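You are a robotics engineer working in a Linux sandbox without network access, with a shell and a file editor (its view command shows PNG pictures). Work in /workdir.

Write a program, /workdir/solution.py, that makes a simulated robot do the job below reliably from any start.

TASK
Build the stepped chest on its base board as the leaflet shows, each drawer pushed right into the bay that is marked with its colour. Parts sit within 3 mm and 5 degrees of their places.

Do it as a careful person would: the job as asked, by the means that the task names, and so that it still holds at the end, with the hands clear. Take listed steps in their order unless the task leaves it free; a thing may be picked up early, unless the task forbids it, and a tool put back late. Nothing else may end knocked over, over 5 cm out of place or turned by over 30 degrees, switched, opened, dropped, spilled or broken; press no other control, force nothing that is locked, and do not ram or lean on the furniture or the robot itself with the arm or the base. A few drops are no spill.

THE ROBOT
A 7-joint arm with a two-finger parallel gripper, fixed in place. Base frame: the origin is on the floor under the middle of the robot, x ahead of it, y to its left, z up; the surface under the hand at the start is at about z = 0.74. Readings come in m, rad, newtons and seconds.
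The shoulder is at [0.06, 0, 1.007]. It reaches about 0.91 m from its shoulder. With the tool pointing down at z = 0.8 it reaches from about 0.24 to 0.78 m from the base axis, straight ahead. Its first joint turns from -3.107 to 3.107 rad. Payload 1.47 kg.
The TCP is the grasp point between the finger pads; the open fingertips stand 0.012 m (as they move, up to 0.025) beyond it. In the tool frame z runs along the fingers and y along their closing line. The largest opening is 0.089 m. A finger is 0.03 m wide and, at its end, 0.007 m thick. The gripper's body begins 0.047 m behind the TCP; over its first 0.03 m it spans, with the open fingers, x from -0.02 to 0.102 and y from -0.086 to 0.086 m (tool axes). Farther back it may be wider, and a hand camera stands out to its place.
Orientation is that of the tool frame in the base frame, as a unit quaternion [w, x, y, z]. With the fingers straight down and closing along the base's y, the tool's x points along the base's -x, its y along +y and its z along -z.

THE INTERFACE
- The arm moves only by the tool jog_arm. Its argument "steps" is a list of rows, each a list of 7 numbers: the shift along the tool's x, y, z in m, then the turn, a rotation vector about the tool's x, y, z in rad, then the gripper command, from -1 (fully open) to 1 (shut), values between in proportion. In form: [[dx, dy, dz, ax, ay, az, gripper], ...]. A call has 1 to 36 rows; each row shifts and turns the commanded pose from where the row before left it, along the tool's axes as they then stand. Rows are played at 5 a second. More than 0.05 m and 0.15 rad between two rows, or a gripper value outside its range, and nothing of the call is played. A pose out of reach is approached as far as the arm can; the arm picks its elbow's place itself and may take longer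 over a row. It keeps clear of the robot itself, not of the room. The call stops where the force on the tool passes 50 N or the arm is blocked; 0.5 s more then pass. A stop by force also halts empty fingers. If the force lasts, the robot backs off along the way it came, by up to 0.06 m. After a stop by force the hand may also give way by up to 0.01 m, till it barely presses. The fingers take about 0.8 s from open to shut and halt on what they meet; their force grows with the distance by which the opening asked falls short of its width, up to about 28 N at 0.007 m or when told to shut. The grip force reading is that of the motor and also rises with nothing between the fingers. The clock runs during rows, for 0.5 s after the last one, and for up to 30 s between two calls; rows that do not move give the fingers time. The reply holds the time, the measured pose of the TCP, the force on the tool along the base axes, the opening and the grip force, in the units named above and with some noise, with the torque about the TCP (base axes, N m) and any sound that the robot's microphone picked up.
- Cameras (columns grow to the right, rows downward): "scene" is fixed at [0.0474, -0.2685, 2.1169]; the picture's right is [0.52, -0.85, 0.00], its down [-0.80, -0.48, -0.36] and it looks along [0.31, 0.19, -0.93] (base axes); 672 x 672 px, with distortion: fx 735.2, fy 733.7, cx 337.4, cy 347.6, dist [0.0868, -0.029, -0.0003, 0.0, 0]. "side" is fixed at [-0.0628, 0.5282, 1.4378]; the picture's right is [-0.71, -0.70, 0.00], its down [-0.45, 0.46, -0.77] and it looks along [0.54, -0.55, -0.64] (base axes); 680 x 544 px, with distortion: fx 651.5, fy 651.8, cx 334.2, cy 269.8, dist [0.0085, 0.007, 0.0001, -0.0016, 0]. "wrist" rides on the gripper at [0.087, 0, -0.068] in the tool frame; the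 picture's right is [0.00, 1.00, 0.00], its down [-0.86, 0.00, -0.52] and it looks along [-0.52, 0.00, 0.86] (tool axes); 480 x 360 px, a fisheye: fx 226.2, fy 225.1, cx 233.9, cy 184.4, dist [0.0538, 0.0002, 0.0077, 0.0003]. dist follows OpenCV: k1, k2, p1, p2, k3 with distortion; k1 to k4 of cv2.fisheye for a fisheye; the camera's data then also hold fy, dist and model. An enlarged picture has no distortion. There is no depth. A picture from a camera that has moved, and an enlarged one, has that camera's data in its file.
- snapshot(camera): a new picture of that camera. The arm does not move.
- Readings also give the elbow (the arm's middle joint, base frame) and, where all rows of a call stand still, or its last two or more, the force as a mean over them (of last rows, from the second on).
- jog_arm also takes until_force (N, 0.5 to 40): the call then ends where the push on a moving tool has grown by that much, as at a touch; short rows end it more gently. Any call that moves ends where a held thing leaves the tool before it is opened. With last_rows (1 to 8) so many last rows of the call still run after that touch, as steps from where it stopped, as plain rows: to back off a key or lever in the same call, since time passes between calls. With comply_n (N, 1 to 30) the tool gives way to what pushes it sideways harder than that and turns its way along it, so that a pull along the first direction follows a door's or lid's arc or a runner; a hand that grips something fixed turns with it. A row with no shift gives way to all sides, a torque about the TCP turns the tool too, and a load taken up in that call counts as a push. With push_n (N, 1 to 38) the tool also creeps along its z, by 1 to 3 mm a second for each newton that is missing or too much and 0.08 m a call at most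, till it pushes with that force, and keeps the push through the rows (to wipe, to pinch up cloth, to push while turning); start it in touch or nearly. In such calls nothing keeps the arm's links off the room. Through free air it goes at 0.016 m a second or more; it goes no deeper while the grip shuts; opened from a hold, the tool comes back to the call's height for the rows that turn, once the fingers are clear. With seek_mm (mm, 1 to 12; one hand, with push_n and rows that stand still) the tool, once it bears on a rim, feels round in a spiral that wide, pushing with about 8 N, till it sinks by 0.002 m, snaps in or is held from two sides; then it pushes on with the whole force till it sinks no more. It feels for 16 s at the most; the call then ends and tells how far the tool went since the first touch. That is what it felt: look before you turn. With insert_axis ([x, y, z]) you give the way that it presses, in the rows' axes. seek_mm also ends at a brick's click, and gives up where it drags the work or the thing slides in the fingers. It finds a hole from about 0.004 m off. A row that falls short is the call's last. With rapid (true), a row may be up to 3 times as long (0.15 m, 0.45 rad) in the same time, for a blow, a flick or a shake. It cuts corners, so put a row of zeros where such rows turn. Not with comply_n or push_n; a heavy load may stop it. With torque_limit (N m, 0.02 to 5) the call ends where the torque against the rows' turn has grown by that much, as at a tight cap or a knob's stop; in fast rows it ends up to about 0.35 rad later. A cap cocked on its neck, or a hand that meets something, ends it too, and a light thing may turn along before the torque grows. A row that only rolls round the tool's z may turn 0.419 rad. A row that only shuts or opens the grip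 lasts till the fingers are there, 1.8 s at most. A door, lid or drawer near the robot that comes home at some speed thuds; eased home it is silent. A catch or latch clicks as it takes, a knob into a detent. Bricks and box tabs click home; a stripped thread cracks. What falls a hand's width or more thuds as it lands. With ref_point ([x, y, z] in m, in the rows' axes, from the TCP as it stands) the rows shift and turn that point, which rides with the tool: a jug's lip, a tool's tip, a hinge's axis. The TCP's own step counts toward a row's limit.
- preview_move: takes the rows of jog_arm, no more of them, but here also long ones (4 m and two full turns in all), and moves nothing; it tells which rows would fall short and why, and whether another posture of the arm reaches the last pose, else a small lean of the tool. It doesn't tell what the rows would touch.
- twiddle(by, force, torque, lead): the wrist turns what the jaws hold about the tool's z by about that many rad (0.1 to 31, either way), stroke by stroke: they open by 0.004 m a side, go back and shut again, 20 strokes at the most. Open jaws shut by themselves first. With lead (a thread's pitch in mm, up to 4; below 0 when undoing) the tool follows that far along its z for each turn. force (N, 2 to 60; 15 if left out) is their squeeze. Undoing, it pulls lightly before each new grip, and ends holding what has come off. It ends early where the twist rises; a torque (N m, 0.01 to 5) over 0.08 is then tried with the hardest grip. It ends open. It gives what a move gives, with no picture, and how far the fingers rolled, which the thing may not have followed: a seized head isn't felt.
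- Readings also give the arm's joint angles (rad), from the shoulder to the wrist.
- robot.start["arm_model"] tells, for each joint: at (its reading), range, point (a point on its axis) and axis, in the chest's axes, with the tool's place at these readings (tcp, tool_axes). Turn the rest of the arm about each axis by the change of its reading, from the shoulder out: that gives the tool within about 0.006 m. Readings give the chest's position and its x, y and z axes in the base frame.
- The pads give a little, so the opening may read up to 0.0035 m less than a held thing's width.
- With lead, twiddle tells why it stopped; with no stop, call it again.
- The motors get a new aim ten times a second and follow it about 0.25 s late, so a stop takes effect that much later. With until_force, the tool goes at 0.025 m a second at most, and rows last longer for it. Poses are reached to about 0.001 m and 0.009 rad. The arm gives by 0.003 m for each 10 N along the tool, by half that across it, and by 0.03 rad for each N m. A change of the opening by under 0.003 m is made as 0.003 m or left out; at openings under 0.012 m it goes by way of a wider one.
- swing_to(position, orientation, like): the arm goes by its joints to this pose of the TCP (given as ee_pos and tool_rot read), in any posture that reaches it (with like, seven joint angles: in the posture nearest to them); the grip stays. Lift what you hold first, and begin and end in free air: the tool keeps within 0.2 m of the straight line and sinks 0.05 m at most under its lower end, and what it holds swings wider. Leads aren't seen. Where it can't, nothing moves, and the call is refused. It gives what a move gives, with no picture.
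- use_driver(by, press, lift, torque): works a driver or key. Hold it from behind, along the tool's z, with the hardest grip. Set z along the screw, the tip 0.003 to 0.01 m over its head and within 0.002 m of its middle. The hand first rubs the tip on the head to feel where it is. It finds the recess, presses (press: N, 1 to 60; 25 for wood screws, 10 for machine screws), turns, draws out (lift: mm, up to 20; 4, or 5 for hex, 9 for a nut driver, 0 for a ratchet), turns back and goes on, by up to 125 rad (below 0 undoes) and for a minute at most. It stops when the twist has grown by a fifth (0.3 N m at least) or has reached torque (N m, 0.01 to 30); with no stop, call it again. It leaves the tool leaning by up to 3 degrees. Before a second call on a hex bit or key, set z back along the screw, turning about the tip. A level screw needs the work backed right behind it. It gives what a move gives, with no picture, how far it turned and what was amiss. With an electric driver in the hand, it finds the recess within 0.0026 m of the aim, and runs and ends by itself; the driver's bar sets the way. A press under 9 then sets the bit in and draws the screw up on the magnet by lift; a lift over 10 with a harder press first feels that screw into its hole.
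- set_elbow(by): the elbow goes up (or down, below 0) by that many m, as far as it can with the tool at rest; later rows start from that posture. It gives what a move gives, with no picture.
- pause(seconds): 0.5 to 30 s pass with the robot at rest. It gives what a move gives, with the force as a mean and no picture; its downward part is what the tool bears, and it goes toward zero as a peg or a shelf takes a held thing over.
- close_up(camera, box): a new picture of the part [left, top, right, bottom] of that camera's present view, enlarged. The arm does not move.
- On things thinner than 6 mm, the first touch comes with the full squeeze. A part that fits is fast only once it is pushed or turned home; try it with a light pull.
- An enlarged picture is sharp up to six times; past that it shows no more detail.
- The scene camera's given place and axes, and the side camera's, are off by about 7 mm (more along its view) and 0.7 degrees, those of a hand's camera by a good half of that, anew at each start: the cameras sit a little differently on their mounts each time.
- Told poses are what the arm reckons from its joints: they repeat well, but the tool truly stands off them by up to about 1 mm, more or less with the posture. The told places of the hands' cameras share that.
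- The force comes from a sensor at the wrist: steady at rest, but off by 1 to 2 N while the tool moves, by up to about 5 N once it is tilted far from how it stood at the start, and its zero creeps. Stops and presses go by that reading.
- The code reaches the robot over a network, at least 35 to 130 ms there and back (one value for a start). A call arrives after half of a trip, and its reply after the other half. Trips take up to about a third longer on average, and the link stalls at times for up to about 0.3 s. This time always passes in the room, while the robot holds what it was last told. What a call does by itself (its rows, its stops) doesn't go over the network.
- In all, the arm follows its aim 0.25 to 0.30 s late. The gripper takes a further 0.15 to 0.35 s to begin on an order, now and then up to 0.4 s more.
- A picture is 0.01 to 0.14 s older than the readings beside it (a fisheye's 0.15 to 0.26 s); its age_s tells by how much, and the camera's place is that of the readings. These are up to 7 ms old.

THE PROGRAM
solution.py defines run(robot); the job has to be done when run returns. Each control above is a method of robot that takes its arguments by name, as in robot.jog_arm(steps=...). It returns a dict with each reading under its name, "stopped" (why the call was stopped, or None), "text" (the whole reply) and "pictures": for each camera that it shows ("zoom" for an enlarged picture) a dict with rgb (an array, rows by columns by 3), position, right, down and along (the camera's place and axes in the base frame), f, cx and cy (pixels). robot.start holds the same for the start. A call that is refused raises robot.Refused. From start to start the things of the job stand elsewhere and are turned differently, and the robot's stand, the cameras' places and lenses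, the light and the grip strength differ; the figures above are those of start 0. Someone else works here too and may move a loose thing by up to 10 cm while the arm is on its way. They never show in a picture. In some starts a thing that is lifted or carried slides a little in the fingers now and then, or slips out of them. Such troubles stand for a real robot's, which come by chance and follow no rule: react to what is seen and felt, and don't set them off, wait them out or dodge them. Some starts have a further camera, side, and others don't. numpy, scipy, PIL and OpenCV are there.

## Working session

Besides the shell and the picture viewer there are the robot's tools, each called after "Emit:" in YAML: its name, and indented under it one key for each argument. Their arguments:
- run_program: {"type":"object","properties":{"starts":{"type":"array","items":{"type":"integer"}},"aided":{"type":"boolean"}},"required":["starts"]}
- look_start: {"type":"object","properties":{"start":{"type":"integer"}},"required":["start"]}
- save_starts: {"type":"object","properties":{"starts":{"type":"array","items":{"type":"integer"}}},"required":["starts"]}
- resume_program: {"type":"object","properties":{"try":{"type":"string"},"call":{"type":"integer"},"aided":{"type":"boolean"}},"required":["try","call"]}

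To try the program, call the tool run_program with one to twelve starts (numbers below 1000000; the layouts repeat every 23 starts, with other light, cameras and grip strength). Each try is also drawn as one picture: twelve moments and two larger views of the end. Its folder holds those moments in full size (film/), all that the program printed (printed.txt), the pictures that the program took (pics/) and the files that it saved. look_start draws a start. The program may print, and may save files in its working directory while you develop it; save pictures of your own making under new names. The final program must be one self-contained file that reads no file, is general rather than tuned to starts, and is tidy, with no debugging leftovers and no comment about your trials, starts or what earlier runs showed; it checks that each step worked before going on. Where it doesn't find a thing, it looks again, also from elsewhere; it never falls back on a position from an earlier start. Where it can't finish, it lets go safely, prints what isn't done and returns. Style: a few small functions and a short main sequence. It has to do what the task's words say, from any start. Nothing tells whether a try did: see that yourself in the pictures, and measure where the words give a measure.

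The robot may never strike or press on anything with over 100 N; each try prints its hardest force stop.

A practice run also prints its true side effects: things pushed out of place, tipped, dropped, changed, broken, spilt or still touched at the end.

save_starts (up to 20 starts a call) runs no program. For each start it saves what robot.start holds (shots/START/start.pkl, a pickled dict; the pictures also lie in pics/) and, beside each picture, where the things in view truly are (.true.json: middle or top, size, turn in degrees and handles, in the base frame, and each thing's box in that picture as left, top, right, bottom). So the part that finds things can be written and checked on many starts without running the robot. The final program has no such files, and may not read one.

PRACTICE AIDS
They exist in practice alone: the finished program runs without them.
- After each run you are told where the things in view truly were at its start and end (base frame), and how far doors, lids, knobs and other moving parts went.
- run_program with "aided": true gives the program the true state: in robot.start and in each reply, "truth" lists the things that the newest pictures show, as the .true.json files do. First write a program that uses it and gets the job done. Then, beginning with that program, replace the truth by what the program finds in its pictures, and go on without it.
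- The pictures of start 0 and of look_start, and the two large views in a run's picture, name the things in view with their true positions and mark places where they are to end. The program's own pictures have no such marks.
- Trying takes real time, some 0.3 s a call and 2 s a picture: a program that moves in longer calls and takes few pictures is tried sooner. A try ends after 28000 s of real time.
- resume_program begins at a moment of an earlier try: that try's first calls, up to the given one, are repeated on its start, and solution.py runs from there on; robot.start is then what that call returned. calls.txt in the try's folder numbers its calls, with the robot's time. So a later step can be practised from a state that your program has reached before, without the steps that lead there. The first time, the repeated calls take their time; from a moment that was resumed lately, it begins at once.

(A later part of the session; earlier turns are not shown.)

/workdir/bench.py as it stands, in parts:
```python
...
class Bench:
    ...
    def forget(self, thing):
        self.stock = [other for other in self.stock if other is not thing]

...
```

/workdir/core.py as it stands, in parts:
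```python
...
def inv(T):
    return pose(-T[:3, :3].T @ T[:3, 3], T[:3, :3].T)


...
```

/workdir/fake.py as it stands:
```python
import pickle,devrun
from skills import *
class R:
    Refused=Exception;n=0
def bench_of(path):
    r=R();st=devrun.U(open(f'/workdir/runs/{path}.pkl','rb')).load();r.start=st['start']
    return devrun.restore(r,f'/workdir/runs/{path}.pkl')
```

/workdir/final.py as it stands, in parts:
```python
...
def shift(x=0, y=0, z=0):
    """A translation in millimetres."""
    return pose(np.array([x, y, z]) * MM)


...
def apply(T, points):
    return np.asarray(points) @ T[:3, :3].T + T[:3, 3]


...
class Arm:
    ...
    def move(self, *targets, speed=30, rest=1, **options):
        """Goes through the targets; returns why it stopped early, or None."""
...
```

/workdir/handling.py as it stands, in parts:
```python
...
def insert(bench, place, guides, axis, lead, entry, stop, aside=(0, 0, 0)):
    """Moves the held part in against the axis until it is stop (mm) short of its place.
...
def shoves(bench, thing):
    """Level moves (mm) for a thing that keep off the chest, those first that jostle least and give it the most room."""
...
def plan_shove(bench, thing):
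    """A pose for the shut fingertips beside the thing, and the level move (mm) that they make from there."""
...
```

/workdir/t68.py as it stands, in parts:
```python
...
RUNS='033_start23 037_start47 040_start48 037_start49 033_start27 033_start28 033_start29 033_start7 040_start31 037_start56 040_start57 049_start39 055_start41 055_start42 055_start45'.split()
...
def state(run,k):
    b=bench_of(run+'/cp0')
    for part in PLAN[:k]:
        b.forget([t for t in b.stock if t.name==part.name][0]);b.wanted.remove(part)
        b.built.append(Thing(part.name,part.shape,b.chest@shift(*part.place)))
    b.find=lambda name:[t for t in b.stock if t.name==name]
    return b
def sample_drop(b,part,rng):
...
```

```bash
cd /workdir && cat skills.py dev_main.py t68.py t82.py t81.py
```

```text
from handling import *


# ---------------------------------------------------------------- the kinds of parts

LEANS = (0, 0.18, 0.35, 0.5, 0.65, 0.8)
FRONT, RIGHT, LEFT = -np.pi / 2, 0, np.pi
UP, OUT = (0, 0, 1), (0, -1, 0)
SHELF_EDGE = (0, -39.5, 1)


def bay_sides(bench, place):
    """The two uprights of the bay at that place."""
    return [thing for thing in bench.built[:4] if abs((inv(place) @ thing.pose)[0, 3]) < 40 * MM]


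def fit_upright(bench, part, place):
    """A leaning hand grips nearer the front, so that it clears the taller upright beside the place."""
    top = part.shape.size[Z] - 7.5
    take(bench, part, place, [pinch((0, -45 * lean, top), 18 - 6 * lean, 9, FRONT, lean) for lean in LEANS], 35)
    insert(bench, place, [Thing("base board", BASE, bench.chest)], UP, (0, 0, -12), 12, -1.5)
    let_go(bench.arm, (0, 0, 45))


def fit_panel(bench, part, place):
    take(bench, part, place, [pinch((2, 0, part.shape.size[2]), 16, 4, RIGHT, lean) for lean in LEANS], 40)
    entry = ROOFS[max(0, BAYS.index(part.place[0]) - 1)]
    insert(bench, place, bay_sides(bench, place), UP, (0, 0, 0), entry, -1.5, (0, 45, 0))
    let_go(bench.arm, (0, 0, 45))


def fit_crest(bench, part, place):
    """For the longest reach the hand leans away from its camera, which would otherwise meet the rack."""
    grasps = [pinch((0, 0, 23), 13 - 8 * abs(lean), 6, side, lean)
              for lean in (*LEANS, -0.8, -0.95, -1.05, -1.15) for side in (RIGHT, LEFT)]
    take(bench, part, place, grasps, 30)
    guides = [thing for thing in bench.built if thing.shape is WIDE_TOP]
    insert(bench, place, guides, UP, (0, 0, -7.5), 7.5, -1.5, (0, 30, 0))
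    let_go(bench.arm, (0, 0, 45))


def fit_wide_top(bench, part, place):
    take(bench, part, place, [pinch((0, 25, 8), 7.5, 68.7, FRONT)], 25)
    insert(bench, place, bay_sides(bench, place), UP, (0, 0, 0), 7.5, -1.5)
    let_go(bench.arm, (0, 0, 45))


def press_down(bench, place):
    """Presses on a top board beside its slot, and rubs it about till it sinks if it rides on the tenon."""
    arm, tip = bench.arm, place @ pinch((10, 0, 8), 0, 0, FRONT).pose
    arm.set_opening(0, wait=False)
    arm.go(shift(z=14) @ tip)
    arm.press((0, 0, -15), 2, 3)
    print(f"high {(arm.pose - tip)[2, 3] / MM:.1f}", end=" ")  # DEBUG
    if (arm.pose - tip)[2, 3] > 2.5 * MM:
        arm.move(rest=10, push_n=8, seek_mm=4)
        print(f"sought {(arm.pose - tip)[:3, 3] / MM}", arm.reply["stopped"], end=" ")  # DEBUG
    arm.glide((0, 0, 20), speed=10, rest=0)


def fit_narrow_top(bench, part, place):
    """The taller upright leaves no room for a finger, so the board is set down behind its place and pushed home."""
    arm = bench.arm
    take(bench, part, place, [pinch((0, 50, 8), 11, 57.8, FRONT)], 25)
    insert(bench, place @ shift(0.7, 12.5), bay_sides(bench, place), UP, (0, 0, 0), 12, 7.5, (14, 0, 0))
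    let_go(arm, (0, 0, 20))
    pusher = place @ pinch((2, 46.9 + 15 - 1, 8), 10, 24, FRONT).pose
    arm.go(pusher @ shift(-23, 0, -22), rest=0)
    arm.set_opening(24)
    arm.go(pusher @ shift(-23), speed=10)
    arm.move(pusher, speed=2, until_force=3, rest=2)
    arm.go(pusher @ shift(-5), pusher @ shift(-5, 0, -30), rest=0)
    press_down(bench, place)
    arm.go(pusher @ shift(-5, 0, -45), rest=2)


def push_home(bench, part, place, face, distance):
    """Pushes a part's point face (mm) to its place with the edges of the fingertips.
    At the finished chest the hand leans more, to clear the knobs above."""
    arm, out = bench.arm, bench.chest[:3, :3] @ OUT
    pusher = place @ corner_pinch(face, 20, FRONT, 0.25 if bench.wanted else 0.33).pose
    start = shift(*out * (distance + 22)) @ pusher
    if np.linalg.norm((arm.pose - start)[:3, 3]) > 35 * MM:
        arm.set_opening(20, wait=False)
        arm.travel(start)
    arm.go(start, speed=15, rest=0)
    arm.set_opening(20)
    left = (arm.pose - pusher)[:3, 3] @ out / MM
    for force, enough in ((2.5, 1.2), (2.5, 1.2), (5, 2.5)):
        if left > enough:
            arm.press(-out * left, 3, force)
            left = (arm.pose - pusher)[:3, 3] @ out / MM
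            print(f"push {left:.1f}", *[np.round(arm.reply["force"])] * bool(arm.reply["stopped"]), end=" ")  # DEBUG
    arm.go(shift(*out * (30 + max(left, 0))) @ pusher, speed=10, rest=0)
    arm.set_opening(70)
    if left > 3:
        bench.stock.insert(0, Thing(part.name, part.shape, shift(*out * left) @ place))
        raise Trouble("it does not slide home")


def sticking_out(bench, part, place):
    """How far (mm) such a part sticks out of its bay, if one lies there; it then leaves the stock."""
    for thing in bench.find(part.name):
        for T in part.shape.alike(thing.pose):
            x, y, z, *turns = step_between(place, T) / MM
            if -62 < y < 3 and np.hypot(x, z) < 4 and np.linalg.norm(turns) < 100:
                bench.forget(thing)
                return -y
    return None


def fit_shelf(bench, part, place):
    distance = sticking_out(bench, part, place)
    if distance is None:
        distance = 20
        take(bench, part, place, [corner_pinch((0, -25.5, -2), 52.8, FRONT, 0.25)], 25)
        insert(bench, place @ shift(z=0.3), bay_sides(bench, place), OUT, (0, 39.5, 3), 80, distance)
        let_go(bench.arm, bench.chest[:3, :3] @ OUT * 25)
    push_home(bench, part, place, SHELF_EDGE, distance)


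def fit_drawer(bench, part, place):
    """The fingertips push beside the knob, at a height where the hand clears the boards above."""
    distance, lowest = sticking_out(bench, part, place), part.place[2] == 0
    if distance is None:
        distance = 40 if lowest else 25
        take(bench, part, place, [corner_pinch((0, 19, 15), 46.6, FRONT, 0.25)], 30)
        insert(bench, place @ shift(z=3), bay_sides(bench, place), OUT, (0, 78, 0), 80, distance)
        let_go(bench.arm, bench.chest[:3, :3] @ OUT * 40)
    push_home(bench, part, place, (0, 0, 28 if lowest and part.place[0] < BAYS[2] else 12), distance)


# ---------------------------------------------------------------- the job

def offset_from(place, shape, T):
    """How far (mm) the corners of the shape at T are from their places."""
    corners = apply(place, shape.corners)
    return min(np.linalg.norm(apply(P, shape.corners) - corners, axis=1).max() for P in shape.alike(T)) / MM


def borne_out(bench, shape, place, views):
    """Whether the pictures show the shape in that place."""
    T, support = refine(views, shape, place, (0.7, 0.5, 0.3, 3, 3, 10) if shape is SHELF else (1, 1, 2, 20, 20, 20),
                        (2, 1.2, 0.7, 0.7), bench.solids())
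    print(f"ok {support:.2f} {offset_from(place, shape, T):.1f}", end=" ")  # DEBUG
    needed = 0.85 if shape in (NARROW_TOP, WIDE_TOP) else FAMILIAR if len(views) > 1 else LIKELY
    return support > needed and offset_from(place, shape, T) < 3


def in_place(bench, part, place):
    """Looks whether the part sits in its place, in doubt from all sides; a drawer is told by the colour of its front."""
    view = bench.eye.look(apply(place, part.shape.corners), 10)
    if part.shape is DRAWER:
        differences = np.linalg.norm(bench.marks - colour_along([view], place, (-20, 0, 8), (20, 0, 8)), axis=1)
        print(differences.round(), end="")  # DEBUG
        return DRAWER_NAMES[differences.argmin()] == part.name
    return (borne_out(bench, part.shape, place, [view])
            or borne_out(bench, part.shape, place, bench.close_views(part.shape, place)))


def already_there(bench, part, place):
    """Whether a part that got away has dropped right into its place; it then leaves the stock."""
    for thing in bench.find(part.name):
        if offset_from(place, part.shape, thing.pose) < 2.5:
            bench.forget(thing)
            return True
    return False


def back_off(bench):
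    """After a mishap: puts down what is still held, or takes the empty fingers away and looks round there."""
    arm = bench.arm
    bench.last_seen = arm.pose[:3, 3]
    if arm.holding:
        return unload(bench, neatly=arm.dice.random() < 0.7)
    arm.set_opening(arm.opening + 8)
    arm.move(arm.aim @ shift(z=-30), speed=10, until_force=10)
    arm.set_opening(FULL_OPENING, wait=False)
    bench.hunt(bench.last_seen, SURE)


def try_to_fit(bench, part, place):
    """Returns whether the part is then seen in its place; if not, it is looked for from all sides."""
    part.fit(bench, part, place)
    if in_place(bench, part, place):
        return True
    print(f"\n!! {part.name}: not seen in place @{bench.arm.robot.n}  ", end=" ")  # DEBUG
    back_off(bench)
    if bench.lacks(part.name):
        bench.examine(part.name, part.shape, place)
    return False


def fit(bench, part):
    """Fits one part, and tries again from wherever it has got to if that goes wrong."""
    place, trouble = bench.chest @ shift(*part.place), None
    for _ in range(20):
        try:
            if trouble:
                back_off(bench)
            trouble = None
            if already_there(bench, part, place) or try_to_fit(bench, part, place):
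                bench.wanted.remove(part)
                bench.built.append(Thing(part.name, part.shape, place))
                return
        except Restaged:
            continue
        except (Trouble, bench.arm.robot.Refused) as reason:
            trouble = reason
            print(f"\n!! {part.name}: {trouble} @{bench.arm.robot.n} w{bench.arm.opening:.1f}", (apply(inv(bench.chest), bench.arm.pose[:3, 3]) * 1e3).round(), end=" ")  # DEBUG
    raise Lost(trouble or "it is not seen in its place")


PLAN = [Part(name, shape, (x, 0, 0), fit_upright) for (name, shape), x in zip(UPRIGHTS.items(), COLUMNS)]
PLAN += [Part(name, shape, (x, 37.3, 0), fit_panel) for (name, shape), x in zip(PANELS.items(), BAYS)]
PLAN += [Part("narrow top board", NARROW_TOP, (BAYS[bay] + 5.55, 0, ROOFS[bay]), fit_narrow_top) for bay in (2, 1)]
PLAN += [Part("wide top board", WIDE_TOP, (BAYS[0], 0, ROOFS[0]), fit_wide_top)]
PLAN += [Part("shelf board", SHELF, (BAYS[bay], -4.5, ROOFS[level]), fit_shelf) for bay, level in ((0, 2), (0, 1), (1, 2))]
PLAN += [Part(name, DRAWER, (BAYS[bay], -42.7, z), fit_drawer)
         for bay, name in enumerate(DRAWER_NAMES) for z in FLOORS[:3 - bay]]
PLAN += [Part("crest strip", CREST, (BAYS[0], 28, ROOFS[0] + 8), fit_crest)]


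def look_over(bench):
    """Pushes the shelves home once more, since a drawer can drag its shelf along,
    and then each drawer that is seen to have crept out of its bay."""
    front = apply(bench.chest, box_corners([(-95, 95), (-62, -40), (0, 130)]) * MM)
    stand = bench.eye.viewpoint(front.mean(0), 0.25, pose(rotation=bench.chest[:3, :3]) @ hand(FRONT, 0.45), 0.25)
    shelves, drawers = ([pair for pair in zip(PLAN, bench.built) if pair[0].shape is shape] for shape in (SHELF, DRAWER))
    for part, shelf in shelves:
        push_home(bench, part, shelf.pose, SHELF_EDGE, 8)
    bench.arm.travel(stand)
    view = bench.eye.look(front)
    for part, drawer in drawers:
        T, support = best_of(refine([view], DRAWER, drawer.pose @ shift(y=-out), (0.7, 3, 0.3, 3, 3, 10),
                                    blockers=bench.solids(drawer)) for out in (0, 4, 8))
        print(f"out {(inv(T) @ drawer.pose)[Y, 3] / MM:.1f} {support:.2f}", end=" ")  # DEBUG
        if support > LIKELY and (inv(T) @ drawer.pose)[Y, 3] > 3.5 * MM:
            bench.stock.append(drawer._replace(pose=T))
            fit_drawer(bench, part, drawer.pose)


def finish(bench):
    """Puts down what the hand still holds and takes the hand clear."""
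    arm = bench.arm
    with suppress(Trouble, Lost, arm.robot.Refused):
        if arm.holding:
            unload(bench, neatly=False)
    with suppress(Trouble, arm.robot.Refused):
        if arm.holding:
            arm.glide((0, 0, -300), speed=5, until_force=4)
            let_go(arm, (0, 0, 30))
        arm.travel(pose([0.42, 0, 1.1]) @ hand(0))


def run(robot):
    bench = Bench(Arm(robot), PLAN)
    try:
        bench.take_stock()
        for part in PLAN:
            fit(bench, part)
        look_over(bench)
    except (Trouble, Restaged, Lost, robot.Refused) as reason:
        print(f"Stopped: {reason}.")
        print("Not done:", ", ".join(part.name for part in bench.wanted) or "the last check of the drawers")
    finish(bench)
import sys,time
sys.path.insert(0,'/workdir')
import devrun
from skills import *
RESUME=None
UNTIL=20
DROP={}
def run(robot):
    robot=devrun.Counting(robot);out=sys.stdout;sys.stdout=open('dbg.txt','w',buffering=1)
    try:
        import json,os
        sf='/workdir/runs/'+str(RESUME).split('/')[0]+'/slots.json'
        devrun.SLOTS[:]=json.load(open(sf)) if os.path.exists(sf) else [t for t in robot.start.get('truth',[]) if 'panel' in t['name'] or 'crest' in t['name']]
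        json.dump(devrun.SLOTS,open('slots.json','w'))
        if RESUME: bench=devrun.restore(robot,'/workdir/runs/'+RESUME+'.pkl')
        else: bench=Bench(Arm(robot),PLAN);bench.take_stock();devrun.save(bench,0);print(f'cp0@{robot.n}')
        if RESUME and RESUME.endswith('cpc'): bench.arm.aim=bench.arm.pose # AIMFIX
        devrun.spy();devrun.spy_slot();devrun.drops(bench,DROP)
        for k,part in list(enumerate(PLAN))[len(bench.built):UNTIL]:
            fit(bench,part)
            devrun.save(bench,k+1)
            print(f' cp{k+1}@{robot.n} v{len(devrun.VIEWS)}')
        if UNTIL==20: look_over(bench);finish(bench);print()
    except (Trouble,Lost) as e: print('TROUBLE',e);devrun.save(bench,'x');print('cpx@',robot.n)
    finally:
        devrun.dump();print('cpu',round(time.process_time()));sys.stdout=out
        L=open('dbg.txt').read().split('\n');print('built',len(bench.built),'|',' | '.join(l[3:l.index('@')+5] for l in L if l.startswith('!!'))[:700],[l[l.index('TROUBLE'):] for l in L if 'TROUBLE' in l],L[-2])
"""offline: can the planner bring a part that lies flat on the mat to a good grasp?  t68.py KS N SEED"""
import sys,time,io,contextlib
from fake import *
import handling
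RUNS='033_start23 037_start47 040_start48 037_start49 033_start27 033_start28 033_start29 033_start7 040_start31 037_start56 040_start57 049_start39 055_start41 055_start42 055_start45'.split()
class Done(Exception): pass
def state(run,k):
    b=bench_of(run+'/cp0')
    for part in PLAN[:k]:
        b.forget([t for t in b.stock if t.name==part.name][0]);b.wanted.remove(part)
        b.built.append(Thing(part.name,part.shape,b.chest@shift(*part.place)))
    b.find=lambda name:[t for t in b.stock if t.name==name]
    return b
def sample_drop(b,part,rng):
    th=[t for t in b.stock if t.name==part.name][0];b.forget(th);shape=part.shape
    A,B=apply(th.pose,shape.middle),apply(b.chest@shift(*part.place),shape.middle)
    for _ in range(3000):
        p=A+(B-A)*rng.uniform()+rng.uniform(-.09,.09,3)
        axis=np.ptp(shape.blocks[0],axis=1).argmin();sign=rng.choice([-1,1])
        if shape is DRAWER: axis,sign=[(2,-1),(2,-1),(2,1),(0,1),(0,-1),(1,1)][rng.integers(6)]
        R=turn(z=rng.uniform(0,6.3))@pose(rotation=Rotation.align_vectors([0,0,-1],np.eye(3)[axis]*sign+1e-6)[0].as_matrix())
        T=pose([*(p-apply(R,shape.middle))[:2],b.floor-apply(R,shape.corners)[:,2].min()])@R
        t=Thing(part.name,shape,T)
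        if is_free(b,t,T,1) and apply(inv(b.chest),p)[1]>-.2: b.stock.insert(0,t);return t
LOG=[]
def grip_(b,thing,T,grasp,lift):
    if sys._getframe(1).f_code.co_name=='take': raise Done
    b.forget(thing);b.load=thing;b.arm.pose=T@grasp.pose
def set_down_(b,T):
    LOG.append('S' if abs(T[2,2])>.9 else 'L');b.stock.insert(0,b.load._replace(pose=T))
def drag_(b,thing):
    tip,move=plan_shove(b,thing);LOG.append('d');b.forget(thing);b.stock.insert(0,thing._replace(pose=shift(*move)@thing.pose))
handling.grip,handling.set_down,handling.shove=grip_,set_down_,drag_
def trial(seed,k):
    rng=np.random.default_rng([seed,k]);run=RUNS[seed%len(RUNS)];b=state(run,k);b.arm.robot.n=0;part=PLAN[k]
    th=sample_drop(b,part,rng);LOG.clear();t=time.process_time();res='LOOP'
    if th is None: return
    b.arm.pose=pose(apply(th.pose,part.shape.middle))
    for _ in range(7):
        try:
            with contextlib.redirect_stdout(io.StringIO()): part.fit(b,part,b.chest@shift(*part.place))
        except Done: res='ok';break
        except Restaged: pass
        except Trouble as e: LOG.append('!' * ('cannot' in str(e)))
        except Lost as e: res='LOST';break
    print(seed,k,run,res,''.join(LOG),(apply(inv(b.chest)@th.pose,part.shape.middle)[:2]*1e3).round(),f'{time.process_time()-t:.0f}s',flush=True)
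if __name__=='__main__':
    for seed in eval(sys.argv[2]):
        for k in eval(sys.argv[1]): trial(seed,k)
from t68 import *
import devrun
b=bench_of('058_start41/cpx')
for t in b.stock[:3]: print(t.name,(apply(inv(b.chest)@t.pose,t.shape.middle)*1e3).round(),t.pose[:3,:3].round(2).tolist())
th=[t for t in b.stock if t.name=='tall end upright'][0]
H=grasps_on(th.shape,th.pose,b.solids(th));print(len(H),sum(can_grasp(b,th.pose,h,th) for h in H))
for h in H[:10]: print(round(h.width),(h.pose[:3,3]*1e3).round(),(th.pose@h.pose)[:3,2].round(2),can_grasp(b,th.pose,h,th))
for o in b.fixtures+b.stock:
    g=gap(boxes([(th.pose,th.shape.blocks)]),boxes([(o.pose,o.shape.blocks)]),40)
    if g<40: print(o.name,round(g,1))
"""replay a hunt: t81.py RUN CP N K"""
from t68 import *
import devrun,cv2,hunt
run,cp,n,k=sys.argv[1],sys.argv[2],int(sys.argv[3]),int(sys.argv[4])
b=bench_of(run+'/'+cp)
L,V,X_=devrun.load(run)
shape=PLAN[k].shape
lack,pt,views,known=X_[n];solids=[(T,s.blocks) for _,s,T in known]
expected = np.concatenate([apply(T, s.edges) for _, s, T in known])
lines = lines_in_space(views, b.floor, solids, expected);print(len(lines),'lines')
guesses = [(length ** 0.3, T) for length, T in pose_guesses(lines, shape, 20)]
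t=time.process_time();patches=list(odd_patches(views,pt,b.floor,solids));rg=list(resting_guesses(patches,shape));guesses+=rg;print([((apply(inv(b.chest),f[:3,3])[:2]*1e3).round(),round(l)) for f,l in patches],len(rg),time.process_time()-t)
hunt.DEBUG.clear();T, support = best_fit(views, shape, guesses, solids, (4, 2.5, 1.5, 1.2))
for w,s,fs,P in sorted(hunt.DEBUG,key=lambda e:-e[0]*e[1])[:6]:
    print(f'{w:.2f} {s:.2f}',np.round(fs,1),(apply(inv(b.chest)@P,shape.middle)*1e3).round(),P[2,:3].round(2),[len(edge_points(v,shape,P,solids)[0]) for v in views],round(sum(max(0,evidence(v,shape,P,solids)) for v in views),1))
out=[]
for v in views:
    im=v.rgb.copy()
    for e in apply(T,shape.edges):
        p=v.pixels(e);cv2.line(im,*[tuple(np.clip(q,-3000,3000).astype(int).tolist()) for q in p],(255,0,0),1)
    out.append(cv2.resize(im,(420,420)))
out+=[out[0]*0]*(6-len(out))
cv2.imwrite('/tmp/m.png',np.vstack([np.hstack(out[:3]),np.hstack(out[3:])])[...,::-1])
if len(sys.argv)>5:
    c=np.array(eval(sys.argv[5]));LL=apply(inv(b.chest),lines)*1e3
    near=np.linalg.norm(LL.mean(1)-c,axis=1)<45
    for l in LL[near]: print(l.round().tolist())
    print('far:',[tuple(l.mean(0).round().astype(int).tolist())+(int(np.linalg.norm(l[1]-l[0])),) for l in LL[~near][:25]])
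```

```bash
cd /workdir && (OMP_NUM_THREADS=1 timeout 500 python3 t68.py '[1,4,5,6]' 'range(15)' > /tmp/a.txt 2>&1 &) ; OMP_NUM_THREADS=1 timeout 500 python3 t68.py '[7,10,13,19]' 'range(15)' > /tmp/b.txt 2>&1; sleep 5; cat /tmp/a.txt /tmp/b.txt | awk '{k=$2" "$4; n[k]++} END{for(k in n) print k,n[k]}' | sort -n; grep -h -E 'LOST|LOOP|d|Error' /tmp/a.txt /tmp/b.txt | head -40
```

```text
1 ok 7
4 ok 7
5 ok 7
6 ok 7
7 ok 15
10 ok 15
13 ok 15
19 LOST 1
19 ok 14
6 4 033_start29 ok dS [-25. 107.] 8s
6 6 033_start29 ok ddLS [ 65. 113.] 38s
13 19 055_start42 LOST d [-45.  92.] 28s
```

```bash
cd /workdir && cat > t83.py <<'EOF'
from t68 import *
seed,k=int(sys.argv[1]),int(sys.argv[2])
rng=np.random.default_rng([seed,k]);run=RUNS[seed%len(RUNS)];b=state(run,k);b.arm.robot.n=0;part=PLAN[k]
th=sample_drop(b,part,rng)
def show(t): print(t.name,(apply(inv(b.chest)@t.pose,t.shape.middle)*1e3).round(),(inv(b.chest)@t.pose)[:3,:3].round(2).tolist())
print('chest',b.chest[:3,3].round(3))
for t in b.fixtures[3:]: show(t)
for i in range(4):
    show(th)
    ms=shoves(b,th);print(len(ms),[m.round().tolist() for m in ms[:5]])
    try: tip,move=plan_shove(b,th)
    except Lost: print('lost');break
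    print('move',move.round(),(apply(inv(b.chest),tip[:3,3])*1e3).round())
    b.forget(th);th=th._replace(pose=shift(*move)@th.pose);b.stock.insert(0,th)
EOF
OMP_NUM_THREADS=1 python3 t83.py 13 19; cat vision.py | sed -n 1,140p
```

```text
chest [ 0.5 -0.1  0.8]
leaflet [236. 254.  59.] [[1.0, -0.01, -0.01], [0.02, 0.9, 0.43], [0.0, -0.43, 0.9]]
holder [-323. -166.   -8.] [[0.99, -0.17, 0.0], [0.17, 0.99, -0.0], [-0.0, 0.0, 1.0]]
holder [-287.   59.   -8.] [[0.94, 0.33, -0.0], [-0.33, 0.94, -0.0], [-0.0, 0.0, 1.0]]
holder [-182.  222.   -6.] [[0.98, 0.22, -0.0], [-0.22, 0.98, 0.0], [0.0, -0.0, 1.0]]
holder [317.  92.  -4.] [[1.0, 0.01, -0.0], [-0.01, 1.0, -0.0], [0.0, 0.0, 1.0]]
crest strip [-45.  92. -15.] [[-0.94, 0.0, -0.34], [0.34, 0.0, -0.94], [-0.0, -1.0, -0.0]]
40 [[25.0, 0.0, 0.0], [19.0, 46.0, 0.0], [23.0, -10.0, 0.0], [18.0, 18.0, 0.0], [23.0, 10.0, 0.0]]
move [-22. -22.   0.] [-84. 130.   8.]
crest strip [-24.  70. -15.] [[-0.94, 0.0, -0.34], [0.34, 0.0, -0.94], [-0.0, -1.0, -0.0]]
36 [[42.0, 102.0, 0.0], [46.0, 19.0, 0.0], [31.0, 74.0, 0.0], [35.0, 35.0, 0.0], [0.0, 110.0, 0.0]]
lost
from core import *


# ---------------------------------------------------------------- shapes (mm; x right, y to the back, z up)

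def ring(x0, x1, y0, y1, z):
    corners = [(x0, y0, z), (x1, y0, z), (x1, y1, z), (x0, y1, z)]
    return [(corners[k], corners[(k + 1) % 4]) for k in range(4)]


def posts(xs, ys, z0, z1):
    return [((x, y, z0), (x, y, z1)) for x in xs for y in ys]


def along_y(xs, y0, y1, zs):
    return [((x, y0, z), (x, y1, z)) for x in xs for z in zs]


def along_x(x0, x1, ys, zs):
    return [((x0, y, z), (x1, y, z)) for y in ys for z in zs]


class Shape:
    """edges: what is fitted to pictures; blocks: what hides and obstructs; plan: the light and dark patches seen
    from above, at plan_z; rest: its height over the mat where it is kept; twins: the axes about which half a turn
    changes nothing; handles: each block and axis across which the fingers can hold it."""

    def __init__(self, edges, blocks, plan=(), plan_z=0, rest=0, twins=(), handles=()):
        self.edges = np.array(edges, float).reshape(-1, 2, 3) * MM
        self.blocks = np.array(blocks, float).reshape(-1, 3, 2) * MM
        self.plan, self.plan_z, self.rest, self.twins, self.handles = plan, plan_z, rest, twins, handles
        self.size = self.blocks[..., 1].max(0) / MM
        self.corners = box_corners(np.c_[self.blocks[..., 0].min(0), self.blocks[..., 1].max(0)])
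        self.middle, extent = self.corners.mean(0), np.ptp(self.corners, axis=0)
        self.core = (self.middle[:, None] + np.outer(np.maximum(extent / 2 - 12.5 * MM, MM), (-1, 1)))[None]

    def turned(self, T, axes):
        """The pose T, and T after half a turn about each of these axes through the middle."""
        return [T] + [T @ pose(self.middle) @ turn(*np.eye(3)[axis] * np.pi) @ pose(-self.middle) for axis in axes]

    def alike(self, T):
        return self.turned(T, self.twins)


X, Y, Z = range(3)
SIDES = np.r_[np.eye(3), -np.eye(3)]
COLUMNS = (-85.5, -28.5, 28.5, 85.5)
BAYS = (-57, 0, 57)
FLOORS = (0, 44.3, 88.3)
ROOFS = (126, 82, 38)
BASE_HEIGHT = 18
MARKS = [(x - 18.9, x + 6.9, -62, -50.1) for x in BAYS]


def base_board():
    holes = [(x - 4.8, x + 4.8, y - 10.3, y + 10.3) for x in COLUMNS for y in (-22, 22)]
    outline = (-107.9, 107.9, -65.9, 53.9)
    edges = [edge for box in holes + MARKS + [outline] for edge in ring(*box, 0)]
    return Shape(edges, [(*outline, -BASE_HEIGHT, 0)], [(*outline, 1)] + [(*box, -1) for box in holes + MARKS],
                 rest=BASE_HEIGHT)


def upright(height, sides, ledge):
    """sides: for each face with a panel groove (-1 left, 1 right) the heights of its shelf grooves."""
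    edges = along_y((-4.3, 4.3), -45, 34, [height]) + along_x(-4.2, 4.2, (-45, 45), [height])
    edges += along_y((-4.3, 4.3), 40, 45, [height]) + posts((-4.3, 4.3), (-45, 45), 0, height)
    edges += along_x(-4.5, 4.5, [-45], [0])
    for side, grooves in sides.items():
        edges += along_y([1.7 * side], 35, 39.6, [height]) + along_x(1.7 * side, 4.2 * side, (35, 39.6), [height])
        edges += along_y([4.5 * side], -45, 34, [z + rise for z in grooves for rise in (0, 6.6)])
        edges += along_x(1.5 * side, 4.5 * side, [-45], [z + rise for z in grooves for rise in (0, 6.6)])
        edges += posts([4.5 * side], (35, 39.6), 0, height)
    ledge_heights = (height - 44, height - 50) if ledge else ()
    edges += along_y([8.5], -35, 34, ledge_heights) + along_x(4.5, 8.5, [-35], ledge_heights)
    edges += along_x(-2.6, 2.6, (-15, 15), [height])
    for y0, y1 in ((-45, -32), (-12, 12), (32, 45)):
        edges += along_y((-4.5, 4.5), y0, y1, [0])
    edges += posts((-4.5, 4.5), (-32, -12, 12, 32), -9, 0) + posts((-2.6, 2.6), (-15, 15), height, height + 5)
    edges += along_y((-3, 3), -29, -15, [-12]) + along_y((-3, 3), 15, 29, [-12])
    edges += along_y((-1.5, 1.5), -13, 13, [height + 7.5])
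    blocks = [(-4.4, 4.4, -45, 45, 0, height), (-2.7, 2.7, -15, 15, height, height + 7.5)]
    blocks += [(-4.4, 4.4, y - 10, y + 10, -12, 0) for y in (-22, 22)]
    blocks += [(4.5, 8.5, -35, 34, height - 50, height - 44)] * ledge
    return Shape(edges, blocks, rest=18.3, handles=((0, X), (0, Z), (1, Y), (2, Y), (3, Y)))


def back_panel(height, rest):
    low, high = 2.8, height - 2.8
    edges = ring(-25.4, 25.4, -1.2, 1.2, height) + ring(-25.4, 25.4, -1.2, 1.2, 0)
    edges += posts((-26.2, 26.2), (-2, 2), low, high) + along_x(-26.2, 26.2, (-2, 2), (low, high))
    edges += [((26.2 * x, 2 * y, start), (25.4 * x, 1.2 * y, end))
              for x in (-1, 1) for y in (-1, 1) for start, end in ((low, 0), (high, height))]
    blocks = [(-26.2, 26.2, -2, 2, low, high), (-25.8, 25.8, -1.6, 1.6, 0, height)]
    return Shape(edges, blocks, rest=rest, twins=(X, Y, Z), handles=((0, X), (0, Y), (1, Z)))


def crest_strip():
    arch = [(-30, 0), (-30, 13), (-20, 20), (-7, 23), (7, 23), (20, 20), (30, 13), (30, 0)]
    edges = [((a[0], y, a[1]), (b[0], y, b[1])) for a, b in zip(arch, arch[1:]) for y in (-3, 3)]
    edges += along_y((-30, 30), -3, 3, (0, 13)) + along_y((-20, 20), -3, 3, [20])
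    edges += along_x(-30, -15, (-3, 3), [0]) + along_x(15, 30, (-3, 3), [0])
    edges += posts((-15, 15), (-3, 3), -5, 0) + along_x(-13.7, 13.7, (-1.8, 1.8), [-7.5])
    blocks = [(-30, 30, -3, 3, 0, 13), (-20, 20, -3, 3, 0, 20), (-7, 7, -3, 3, -7.5, 23), (-15, 15, -3, 3, -7.5, 0)]
    blocks += [(-x, x, -3, 3, 0, z) for x, z in ((27.5, 15.5), (25, 17.2), (22.5, 19), (16, 21.3), (11.5, 22.4))]
    return Shape(edges, blocks, rest=22, twins=(Z,), handles=((0, X), (1, Y), (2, Z), (3, X)))


def top_board(half, slots, twin):
    outline = (-half, half, -46.9, 46.9)
    edges = [edge for box in [outline] + slots for z in (8, 0) for edge in ring(*box, z)]
    return Shape(edges, [(*outline, 0, 8)], [(*outline, 1)] + [(*box, -1) for box in slots], 8, 20.3,
                 twins=(twin,), handles=((0, X), (0, Z)))


def shelf_board():
    edges = along_y((-26.4, 26.4), -35.5, 35.5, (6, 0)) + along_x(-25, 25, (-39.5, 39.5), (4.8, 1.2))
    blocks = [(-26.4, 26.4, -35.5, 35.5, 0, 6), (-25.2, 25.2, -39.5, 39.5, 1.2, 4.8)]
    return Shape(edges, blocks, [(-26.4, 26.4, -39, 39, 1)], 6, 20.4, (X, Y, Z), ((0, X), (1, Y), (0, Z)))


def drawer_box():
    edges = ring(-23.3, 23.3, 0, 5.8, 36.9) + posts((-23.3, 23.3), (0, 5.8), 0, 36.9) + along_x(-23.3, 23.3, (0, 5.8), [0])
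    edges += along_y((-23.3, 23.3, -19.5, 19.5), 7, 72, [31]) + along_y((-23.3, 23.3), 7, 72, [0])
    edges += along_x(-19.5, 19.5, [72.8], [31]) + along_x(-20, 20, [78.3], (2, 29.3))
    edges += posts((-21.3, 21.3), [78.3], 2, 29.3)
    blocks = [(-23.3, 23.3, 0, 5.8, 0, 36.9), (-23.3, 23.3, 0, 75, 0, 31), (-21.3, 21.3, 0, 78.3, 2, 29.3),
              (-6.5, 6.5, -14, 0, 12, 25)]
    return Shape(edges, blocks, [(-23.3, 23.3, 6, 78, 1), (-19.5, 19.5, 6, 72.8, -1)], 31,
                 handles=((1, X), (2, Y), (1, Z)))


def rails(half):
    ridges = [(-half, half, y, y + 8) for y in (-24, 16)]
    edges = ring(*ridges[0], 20) + ring(*ridges[1], 20) + ring(-half, half, -24, 24, 0)
    blocks = [(*ridge, 0, 20) for ridge in ridges] + [(-half, half, -24, 24, 0, 10)]
    return Shape(edges, blocks, [(-half, half, -24, 24, 1)], 20, twins=(Z,))


def rack(half_length, half_depth, height, walls):
    outline = (-half_length, half_length, -half_depth, half_depth)
```

```bash
cd /workdir && ls runs/058_start40/*.pkl | tail -4; OMP_NUM_THREADS=1 python3 t81.py 058_start40 cp19 13 19; cat /tmp/a.txt | awk '{k=$2" "$4; n[k]++} END{for(k in n) print k,n[k]}' | sort -n;  grep -h -E 'LOST|LOOP|d|Error' /tmp/a.txt; sed -n 140,392p vision.py
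```

```text
runs/058_start40/cp8.pkl
runs/058_start40/cp9.pkl
runs/058_start40/cpx.pkl
runs/058_start40/log.pkl
116 lines
[(array([  8., 119.]), 56)] 12 1.388172333
0.50 0.93 [ -0.9 -11.6] [  9. 118.  -3.] [0. 0. 1.] [36, 36, 36, 34, 40] 32.6
0.50 0.93 [ -0.6 -11.9] [  9. 118.  -3.] [ 0. -0.  1.] [36, 36, 36, 34, 40] 33.5
0.50 0.79 [ -1.6 -10.6] [  9. 117.  -4.] [-0.  0. -1.] [34, 34, 33, 30, 37] 20.7
0.50 0.75 [ -1.7 -10.4] [  9. 117.  -4.] [ 0. -0. -1.] [35, 34, 33, 29, 36] 20.6
0.39 0.83 [-11.3  -0. ] [-58.  33. 122.] [-0.   0.3 -1. ] [25, 17, 15, 20, 18] 6.8
0.38 0.82 [-12.6   0.7] [20.  3. 78.] [ 0.   0.5 -0.9] [8, 12, 8, 6, 16] 2.2
1 ok 8
4 ok 8
5 ok 8
6 ok 8
6 4 033_start29 ok dS [-25. 107.] 8s
6 6 033_start29 ok ddLS [ 65. 113.] 38s
    outline = (-half_length, half_length, -half_depth, half_depth)
    edges = ring(*outline, height) + ring(*outline, 0)
    return Shape(edges, [(*wall, 0, height) for wall in walls], [(*outline, 1)], height, twins=(Z,))


BASE = base_board()
UPRIGHTS = {"tall end upright": upright(126, {1: (38, 82)}, False),
            "tall inner upright": upright(126, {-1: (38, 82), 1: (38,)}, True),
            "medium upright": upright(82, {-1: (38,), 1: ()}, True), "short upright": upright(38, {-1: ()}, False)}
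PANELS = {"tall back panel": back_panel(125.7, 3.7), "medium back panel": back_panel(81.7, 5.7),
          "short back panel": back_panel(37.7, 15.7)}
CREST = crest_strip()
NARROW_TOP = top_board(28.9, [(20, 25.9, -15.5, 15.5)], X)
WIDE_TOP = top_board(34.4, [(25.5, 31.4, -15.4, 15.4), (-31.4, -25.5, -15.4, 15.4), (-15.3, 15.3, 24.7, 31.3)], Y)
SHELF = shelf_board()
DRAWER = drawer_box()
UPRIGHT_RACK = rack(100, 54, 24, [(max(x - 19.5, -100), min(x + 19.5, 100), -54, 54) for x in range(-100, 101, 50)]
                    + [(-100, 100, -54, -46), (-100, 100, 46, 54)])
PANEL_RACK = rack(143, 22, 28, [(-143, 143, -22, -3), (-143, 143, 3, 22)]
                  + [(x - 3, x + 3, -3, 3) for x in range(-140, 141, 70)])
TOP_RAILS, SHELF_RAILS = rails(135), rails(125)
TABLE = Shape([], [(-900, 900, -900, 900, -100, 0)])
UNDERLAY = Shape(ring(-125, 125, -83, 71, -7), [(-125, 125, -83, 71, -BASE_HEIGHT, -7)])
LEAFLET = Shape([], [(-216, 216, -8, 10, 0, 300), (-140, 140, 0, 150, -60, 300)], [(-210, 210, 0, 120, 1)], twins=(Z,))


# ---------------------------------------------------------------- finding and fitting

def search(views, shape, floor, centre, extent, count=1, grain=1.5 * MM):
    """The best places, as (score, pose), where the shape's plan shows within extent of centre."""
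    height = floor + (shape.rest + shape.plan_z) * MM
    corner = np.asarray(centre[:2]) - extent
    size = tuple(int(n) for n in 2 * np.asarray(extent) * np.ones(2) / grain)
    to_base = np.array([[grain, 0, corner[0]], [0, grain, corner[1]], [0, 0, height], [0, 0, 1]])
    field, weight = np.zeros(size[::-1] + (2,), np.float32), np.zeros(size[::-1], np.float32)
    for view in views:
        lens = np.array([[view.f, 0, view.centre[0]], [0, view.f, view.centre[1]], [0, 0, 1]])
        warp = lens @ inv(view.camera)[:3] @ to_base
        flat, seen = (cv2.warpPerspective(image, warp, size, flags=cv2.INTER_LINEAR | cv2.WARP_INVERSE_MAP)
                      for image in (view.smooth[..., 0].copy(), view.clear()))
        seen = cv2.erode((seen > 0.99).astype(np.float32), np.ones((7, 7), np.uint8))
        slope = np.dstack(np.gradient(cv2.GaussianBlur(flat, (0, 0), 0.8)))[..., ::-1]
        field += slope * (seen / np.sqrt((slope ** 2).sum(-1) + 0.3 ** 2))[..., None]
        weight += seen
    field /= np.maximum(weight, 1)[..., None]
    light = -(np.gradient(field[..., 0], axis=1) + np.gradient(field[..., 1], axis=0))
    reach = int(np.linalg.norm(shape.corners[:, :2], axis=1).max() / grain) + 3
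    grid = np.dstack(np.meshgrid(*[np.arange(-reach, reach + 1) * grain / MM] * 2))
    rim = sum(2 * (x1 - x0 + y1 - y0) for x0, x1, y0, y1, _ in shape.plan) * MM / grain
    best, yaws = np.zeros_like(light), np.zeros_like(light)
    for yaw in np.arange(-np.pi, 0 if Z in shape.twins else np.pi, 2.0 / reach):
        x, y = np.moveaxis(grid @ turn(z=yaw)[:2, :2], -1, 0)
        mask = sum(sign * np.clip(np.minimum(x - x0, x1 - x) * MM / grain + 0.5, 0, 1)
                   * np.clip(np.minimum(y - y0, y1 - y) * MM / grain + 0.5, 0, 1) for x0, x1, y0, y1, sign in shape.plan)
        score = cv2.filter2D(light, -1, np.minimum(mask, 1).astype(np.float32) / rim, borderType=cv2.BORDER_CONSTANT)
        yaws[score > best] = yaw
        best = np.maximum(best, score)
    found = []
    for _ in range(count):
        row, column = np.unravel_index(best.argmax(), best.shape)
        place = [*(corner + np.array([column, row]) * grain), floor + shape.rest * MM]
        found.append((float(best[row, column]), pose(place) @ turn(z=yaws[row, column])))
        cv2.circle(best, (int(column), int(row)), int(20 * MM / grain), 0, -1)
    return found


def hidden(points, camera, blockers):
    """Which base-frame points lie behind one of the (pose, blocks) as seen from the camera's place."""
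    behind = np.zeros(len(points), bool)
    for T, blocks in blockers:
        start = apply(inv(T), points)[:, None]
        ray = apply(inv(T), camera) - start + 1e-9
        low, high = (blocks[..., 0] + 0.45 * MM - start) / ray, (blocks[..., 1] - 0.45 * MM - start) / ray
        enter, leave = np.minimum(low, high).max(-1), np.maximum(low, high).min(-1)
        behind |= ((leave > enter) & (leave > 0) & (enter < 1)).any(1)
    return behind


def edge_points(view, shape, T, blockers):
    """Points along the shape's visible edges, with their pixels, the edges' directions and their edges' point counts."""
    ends = view.pixels(apply(T, shape.edges))
    lengths = np.linalg.norm(ends[:, 1] - ends[:, 0], axis=1)
    counts = np.clip(lengths // 7 + (lengths > 5), 0, 60).astype(int)
    edge = np.repeat(np.arange(len(counts)), counts)
    share = np.concatenate([(np.arange(n) + 1) / (n + 1) for n in counts])[:, None]
    points = shape.edges[edge, 0] * (1 - share) + shape.edges[edge, 1] * share
    placed = apply(T, points)
    pixels = view.pixels(placed)
    run = view.pixels(placed + (shape.edges[edge, 1] - shape.edges[edge, 0]) @ T[:3, :3].T * 0.01) - pixels
    run /= np.linalg.norm(run, axis=1, keepdims=True) + 1e-9
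    keep = view.inside(pixels) & ~hidden(placed, view.camera[:3, 3], [(T, shape.blocks), view.fingers(), *blockers])
    points, pixels, run, edge = points[keep], pixels[keep], run[keep], edge[keep]
    gap = pixels[:, None] - pixels
    across = abs(gap[..., 0] * run[:, 1] - gap[..., 1] * run[:, 0])
    crowded = (across < 3) & ((gap ** 2).sum(-1) < 64) & (abs(run @ run.T) > 0.9) & (edge[:, None] > edge)
    keep = ~crowded.any(1)
    return points[keep], pixels[keep], run[keep], np.bincount(edge[keep], minlength=1)[edge[keep]]


def nearest_edge(view, pixels, run, reach):
    """Offset (px) to the clearest edge across each pixel, and that edge's strength.
    Blur spreads the light side of an edge over the dark one, which is allowed for."""
    normal = run[:, ::-1] * [-1, 1]
    across = np.arange(-np.ceil(reach.max()) - 1, np.ceil(reach.max()) + 1.1, 0.5)
    spots = (pixels[:, None, None] + normal[:, None, None] * across[:, None, None]
             + run[:, None, None] * np.arange(-3, 4)[:, None])
    profile = sample(view.smooth, spots).mean(2)
    slope = np.linalg.norm(profile[:, 2:] - profile[:, :-2], axis=-1)
    before, here, after, across = slope[:, :-2], slope[:, 1:-1], slope[:, 2:], across[2:-2]
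    peaks = here * (here > before) * (here >= after) * (abs(across) <= reach[:, None])
    pick = np.arange(len(pixels)), (peaks * np.exp(-0.5 * (across / reach[:, None]) ** 2)).argmax(1)
    bend = np.minimum(before - 2 * here + after, -1e-6)[pick]
    offset, strength = across[pick[1]] + np.clip(0.25 * (before - after)[pick] / bend, -0.5, 0.5), peaks[pick]
    blur = np.clip(np.median((-0.25 * strength / bend)[strength >= np.median(strength)]) - 0.7, 0, 1.2)
    level = profile.sum(-1) + 1
    rise = ((level[:, 3:-1] - level[:, 1:-3]) / level[:, 2:-2])[pick]
    return offset + np.clip(2.5 * blur * rise, -0.8, 0.8), strength, normal


def refine(views, shape, T, spread, reaches=(3, 2, 1.2, 0.7, 0.5, 0.5), blockers=(), pivot=(0, 0, 0)):
    """Fits the shape's edges to the pictures. spread: how far (mm, mrad) the pose may be off, about the pivot.
    Returns the pose and the share of its visible edges that the pictures bear out."""
    start, step, support = T @ pose(pivot), np.zeros(6), 0.0
    for reach in reaches:
        slopes, misses, strengths, counts = [], [], [], []
        for view in views:
            points, pixels, run, count = edge_points(view, shape, T, blockers)
            if len(points):
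                to_camera = inv(view.camera) @ T
                scale = view.f / apply(to_camera, points)[:, 2] * MM
                offset, strength, normal = nearest_edge(view, pixels, run, np.maximum(reach * scale, 1.5))
                push = np.c_[normal, -(normal * (pixels - view.centre)).sum(1) / view.f] @ to_camera[:3, :3]
                slopes.append(np.c_[push, np.cross(points - pivot, push)])
                misses.append(offset / scale)
                strengths.append(strength)
                counts.append(count)
        if sum(map(len, misses)) < 12:
            return T, 0.0
        J, miss, strength, count = map(np.concatenate, (slopes, misses, strengths, counts))
        change, stiffness = np.zeros(6), np.diag(1 / np.square(spread))
        worth = 1 / (0.25 ** 2 + count * 0.15 ** 2)
        for width in np.array([1, 0.5, 0.3, 0.3, 0.3]) * reach:
            left = miss - J @ change
            weight = worth * np.minimum(strength / 0.5, 1) ** 2 / (1 + (left / width) ** 2) ** 2
            change = np.linalg.solve((J.T * weight) @ J + stiffness, (J.T * weight) @ miss - stiffness @ step)
        step += change
        T = start @ step_pose(step * MM) @ inv(pose(pivot))
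        support = float(np.average((strength > 0.15) & (abs(miss - J @ change) < 0.7 * reach), weights=worth))
    return T, support


def evidence(view, shape, T, blockers):
    """How clearly the picture shows the shape's edges: a sum over them, so that hiding faint edges gains nothing."""
    _, pixels, run, count = edge_points(view, shape, T, blockers)
    if len(pixels) < 12:
        return -np.inf
    offset, strength, _ = nearest_edge(view, pixels, run, np.full(len(pixels), 2))
    return ((np.minimum(strength, 1) * np.exp(-(offset / 1.5) ** 2) - 0.3) / (0.5 + count)).sum()


def best_of(fits):
    return max(fits, key=lambda fit: fit[1])


FREE = (20, 20, 20, 50, 50, 100)
FLAT = (10, 10, 0.1, 0.5, 0.5, 100)


def find_base(arm, eye):
    """A first pose of the base board from high above, with the picture."""
    for y in (0, 0.25, -0.25):
        with suppress(Trouble):
            arm.travel(eye.viewpoint([0.52, y, 0.74], 0.47, hand(0, -0.42), 0.42))
        view = eye.look([[x, y + side, 0.74] for x in (0.3, 0.75) for side in (-0.27, 0, 0.27)], 0)
        T = search([view], BASE, 0.74, (0.52, y), 0.3)[0][1]
        T, support = refine([view], BASE, T, FREE, (6, 4, 3, 2, 1.2, 1.2))
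        if support > 0.7:
            return T, view
    raise Trouble("the base board was not found")


def calibrate(arm, eye):
    """Measures the camera's mounting error from several sides of the base board; returns the board's pose."""
    base, view = find_base(arm, eye)
    sights = [(view, view.pixels(apply(base, BASE.edges[:, 0])))]
    stands = [(-1.6, 0.2, 0.35, -110), (-1.6, -0.5, 0.6, 110), (0, -0.5, 0.45, -130), (0, -0.5, 0.45, 130),
              (0, 0.2, 0.3, 0), (1.6, -0.5, 0.6, -110), (1.6, 0.2, 0.35, 110)]
    for side, lean, angle, aside in stands:
        level = hand(heading(base) + np.pi / 2 + side, lean)
        arm.move(eye.viewpoint(base[:3, 3], 0.28, level, angle) @ shift(y=aside), rest=2)
        view = eye.look(apply(base, BASE.corners), 18)
        T = search([view], BASE, base[2, 3] - BASE_HEIGHT * MM, base[:2, 3], 0.16, grain=2 * MM)[0][1]
        T, support = refine([view], BASE, T, FREE, (6, 4, 3, 2, 1.2, 0.7, 0.5, 0.5))
        if support > 0.7:
            sights.append((view, view.pixels(apply(T, BASE.edges[:, 0]))))
    if len(sights) < 5:
        raise Trouble("the base board could not be measured")

    def level_base(x):
        return pose(base[:3, 3] + x[6:9] * MM) @ turn(z=heading(base) + x[9] * MM)

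    def misses(x):
        points = apply(level_base(x), BASE.edges[:, 0])
        return np.concatenate([(view.pixels(points, view.told @ step_pose(x[:6] * MM)) - seen).ravel() * 270 / view.f
                               for view, seen in sights])
    x = least_squares(misses, np.zeros(10), loss="soft_l1", f_scale=0.3).x
    eye.error = step_pose(x[:6] * MM)
    return level_base(x)


def survey(arm, eye, base, offset=0.0):
    """Pictures of the whole bench from three places high above it."""
    views, floor = [], base[2, 3] - BASE_HEIGHT * MM
    sides = np.array([0.32, 0, -0.32]) * (1 if arm.pose[1, 3] > base[1, 3] else -1)
    for y in base[1, 3] + sides + offset:
        x = base[0, 3] - 0.04
        with suppress(Trouble):
            arm.travel(eye.viewpoint([x, y, floor], 0.47, hand(0, -0.42), 0.42))
        for near, far in ((-0.2, 0.2), (0.08, 0.52)):
            views.append(eye.look([[x + a, y + b, floor] for a in (near, far) for b in (-0.25, 0, 0.25)], 0))
    return views


def colours(views, points):
    """For each view the shares of red, green and blue (per cent) at base-frame points; NaN where it does not show them."""
    shares = []
    for view in views:
        pixels = view.pixels(points)
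        rgb = sample(view.smooth, pixels) ** 2
        shown = view.inside(pixels) & (sample(view.clear(), pixels) > 0.99)
        shares.append(np.where(shown[..., None], 100 * rgb / (rgb.sum(-1, keepdims=True) + 1e-6), np.nan))
    return np.array(shares)


def colour_along(views, T, start, end):
    """The usual colour along a line given in T's axes (mm)."""
    shares = colours(views, apply(T, np.linspace(start, end, 9) * MM)).reshape(-1, 3)
    shares = shares[~np.isnan(shares[:, 0])]
    return np.median(shares, axis=0) if len(shares) else np.zeros(3)


def is_bare(shares):
    """Where some view shows the prevailing colour, which is the mat's."""
    return (np.linalg.norm(shares - np.nanmedian(shares.reshape(-1, 3), axis=0), axis=-1) < 4).any(0)


def free_spots(views, base):
    """Points on the bench with bare mat all round them."""
    grid = np.dstack(np.meshgrid(np.arange(-500, 500, 5), np.arange(-250, 200, 5), -BASE_HEIGHT))
    points = apply(base, grid * MM)
    bare = cv2.morphologyEx(is_bare(colours(views, points)).astype(np.uint8), cv2.MORPH_CLOSE, np.ones((3, 3), np.uint8))
    room = cv2.distanceTransform(np.pad(bare, 1), cv2.DIST_L2, 5)[1:-1, 1:-1] * 5
    return list(points[::8, ::8][room[::8, ::8] > 45])
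```

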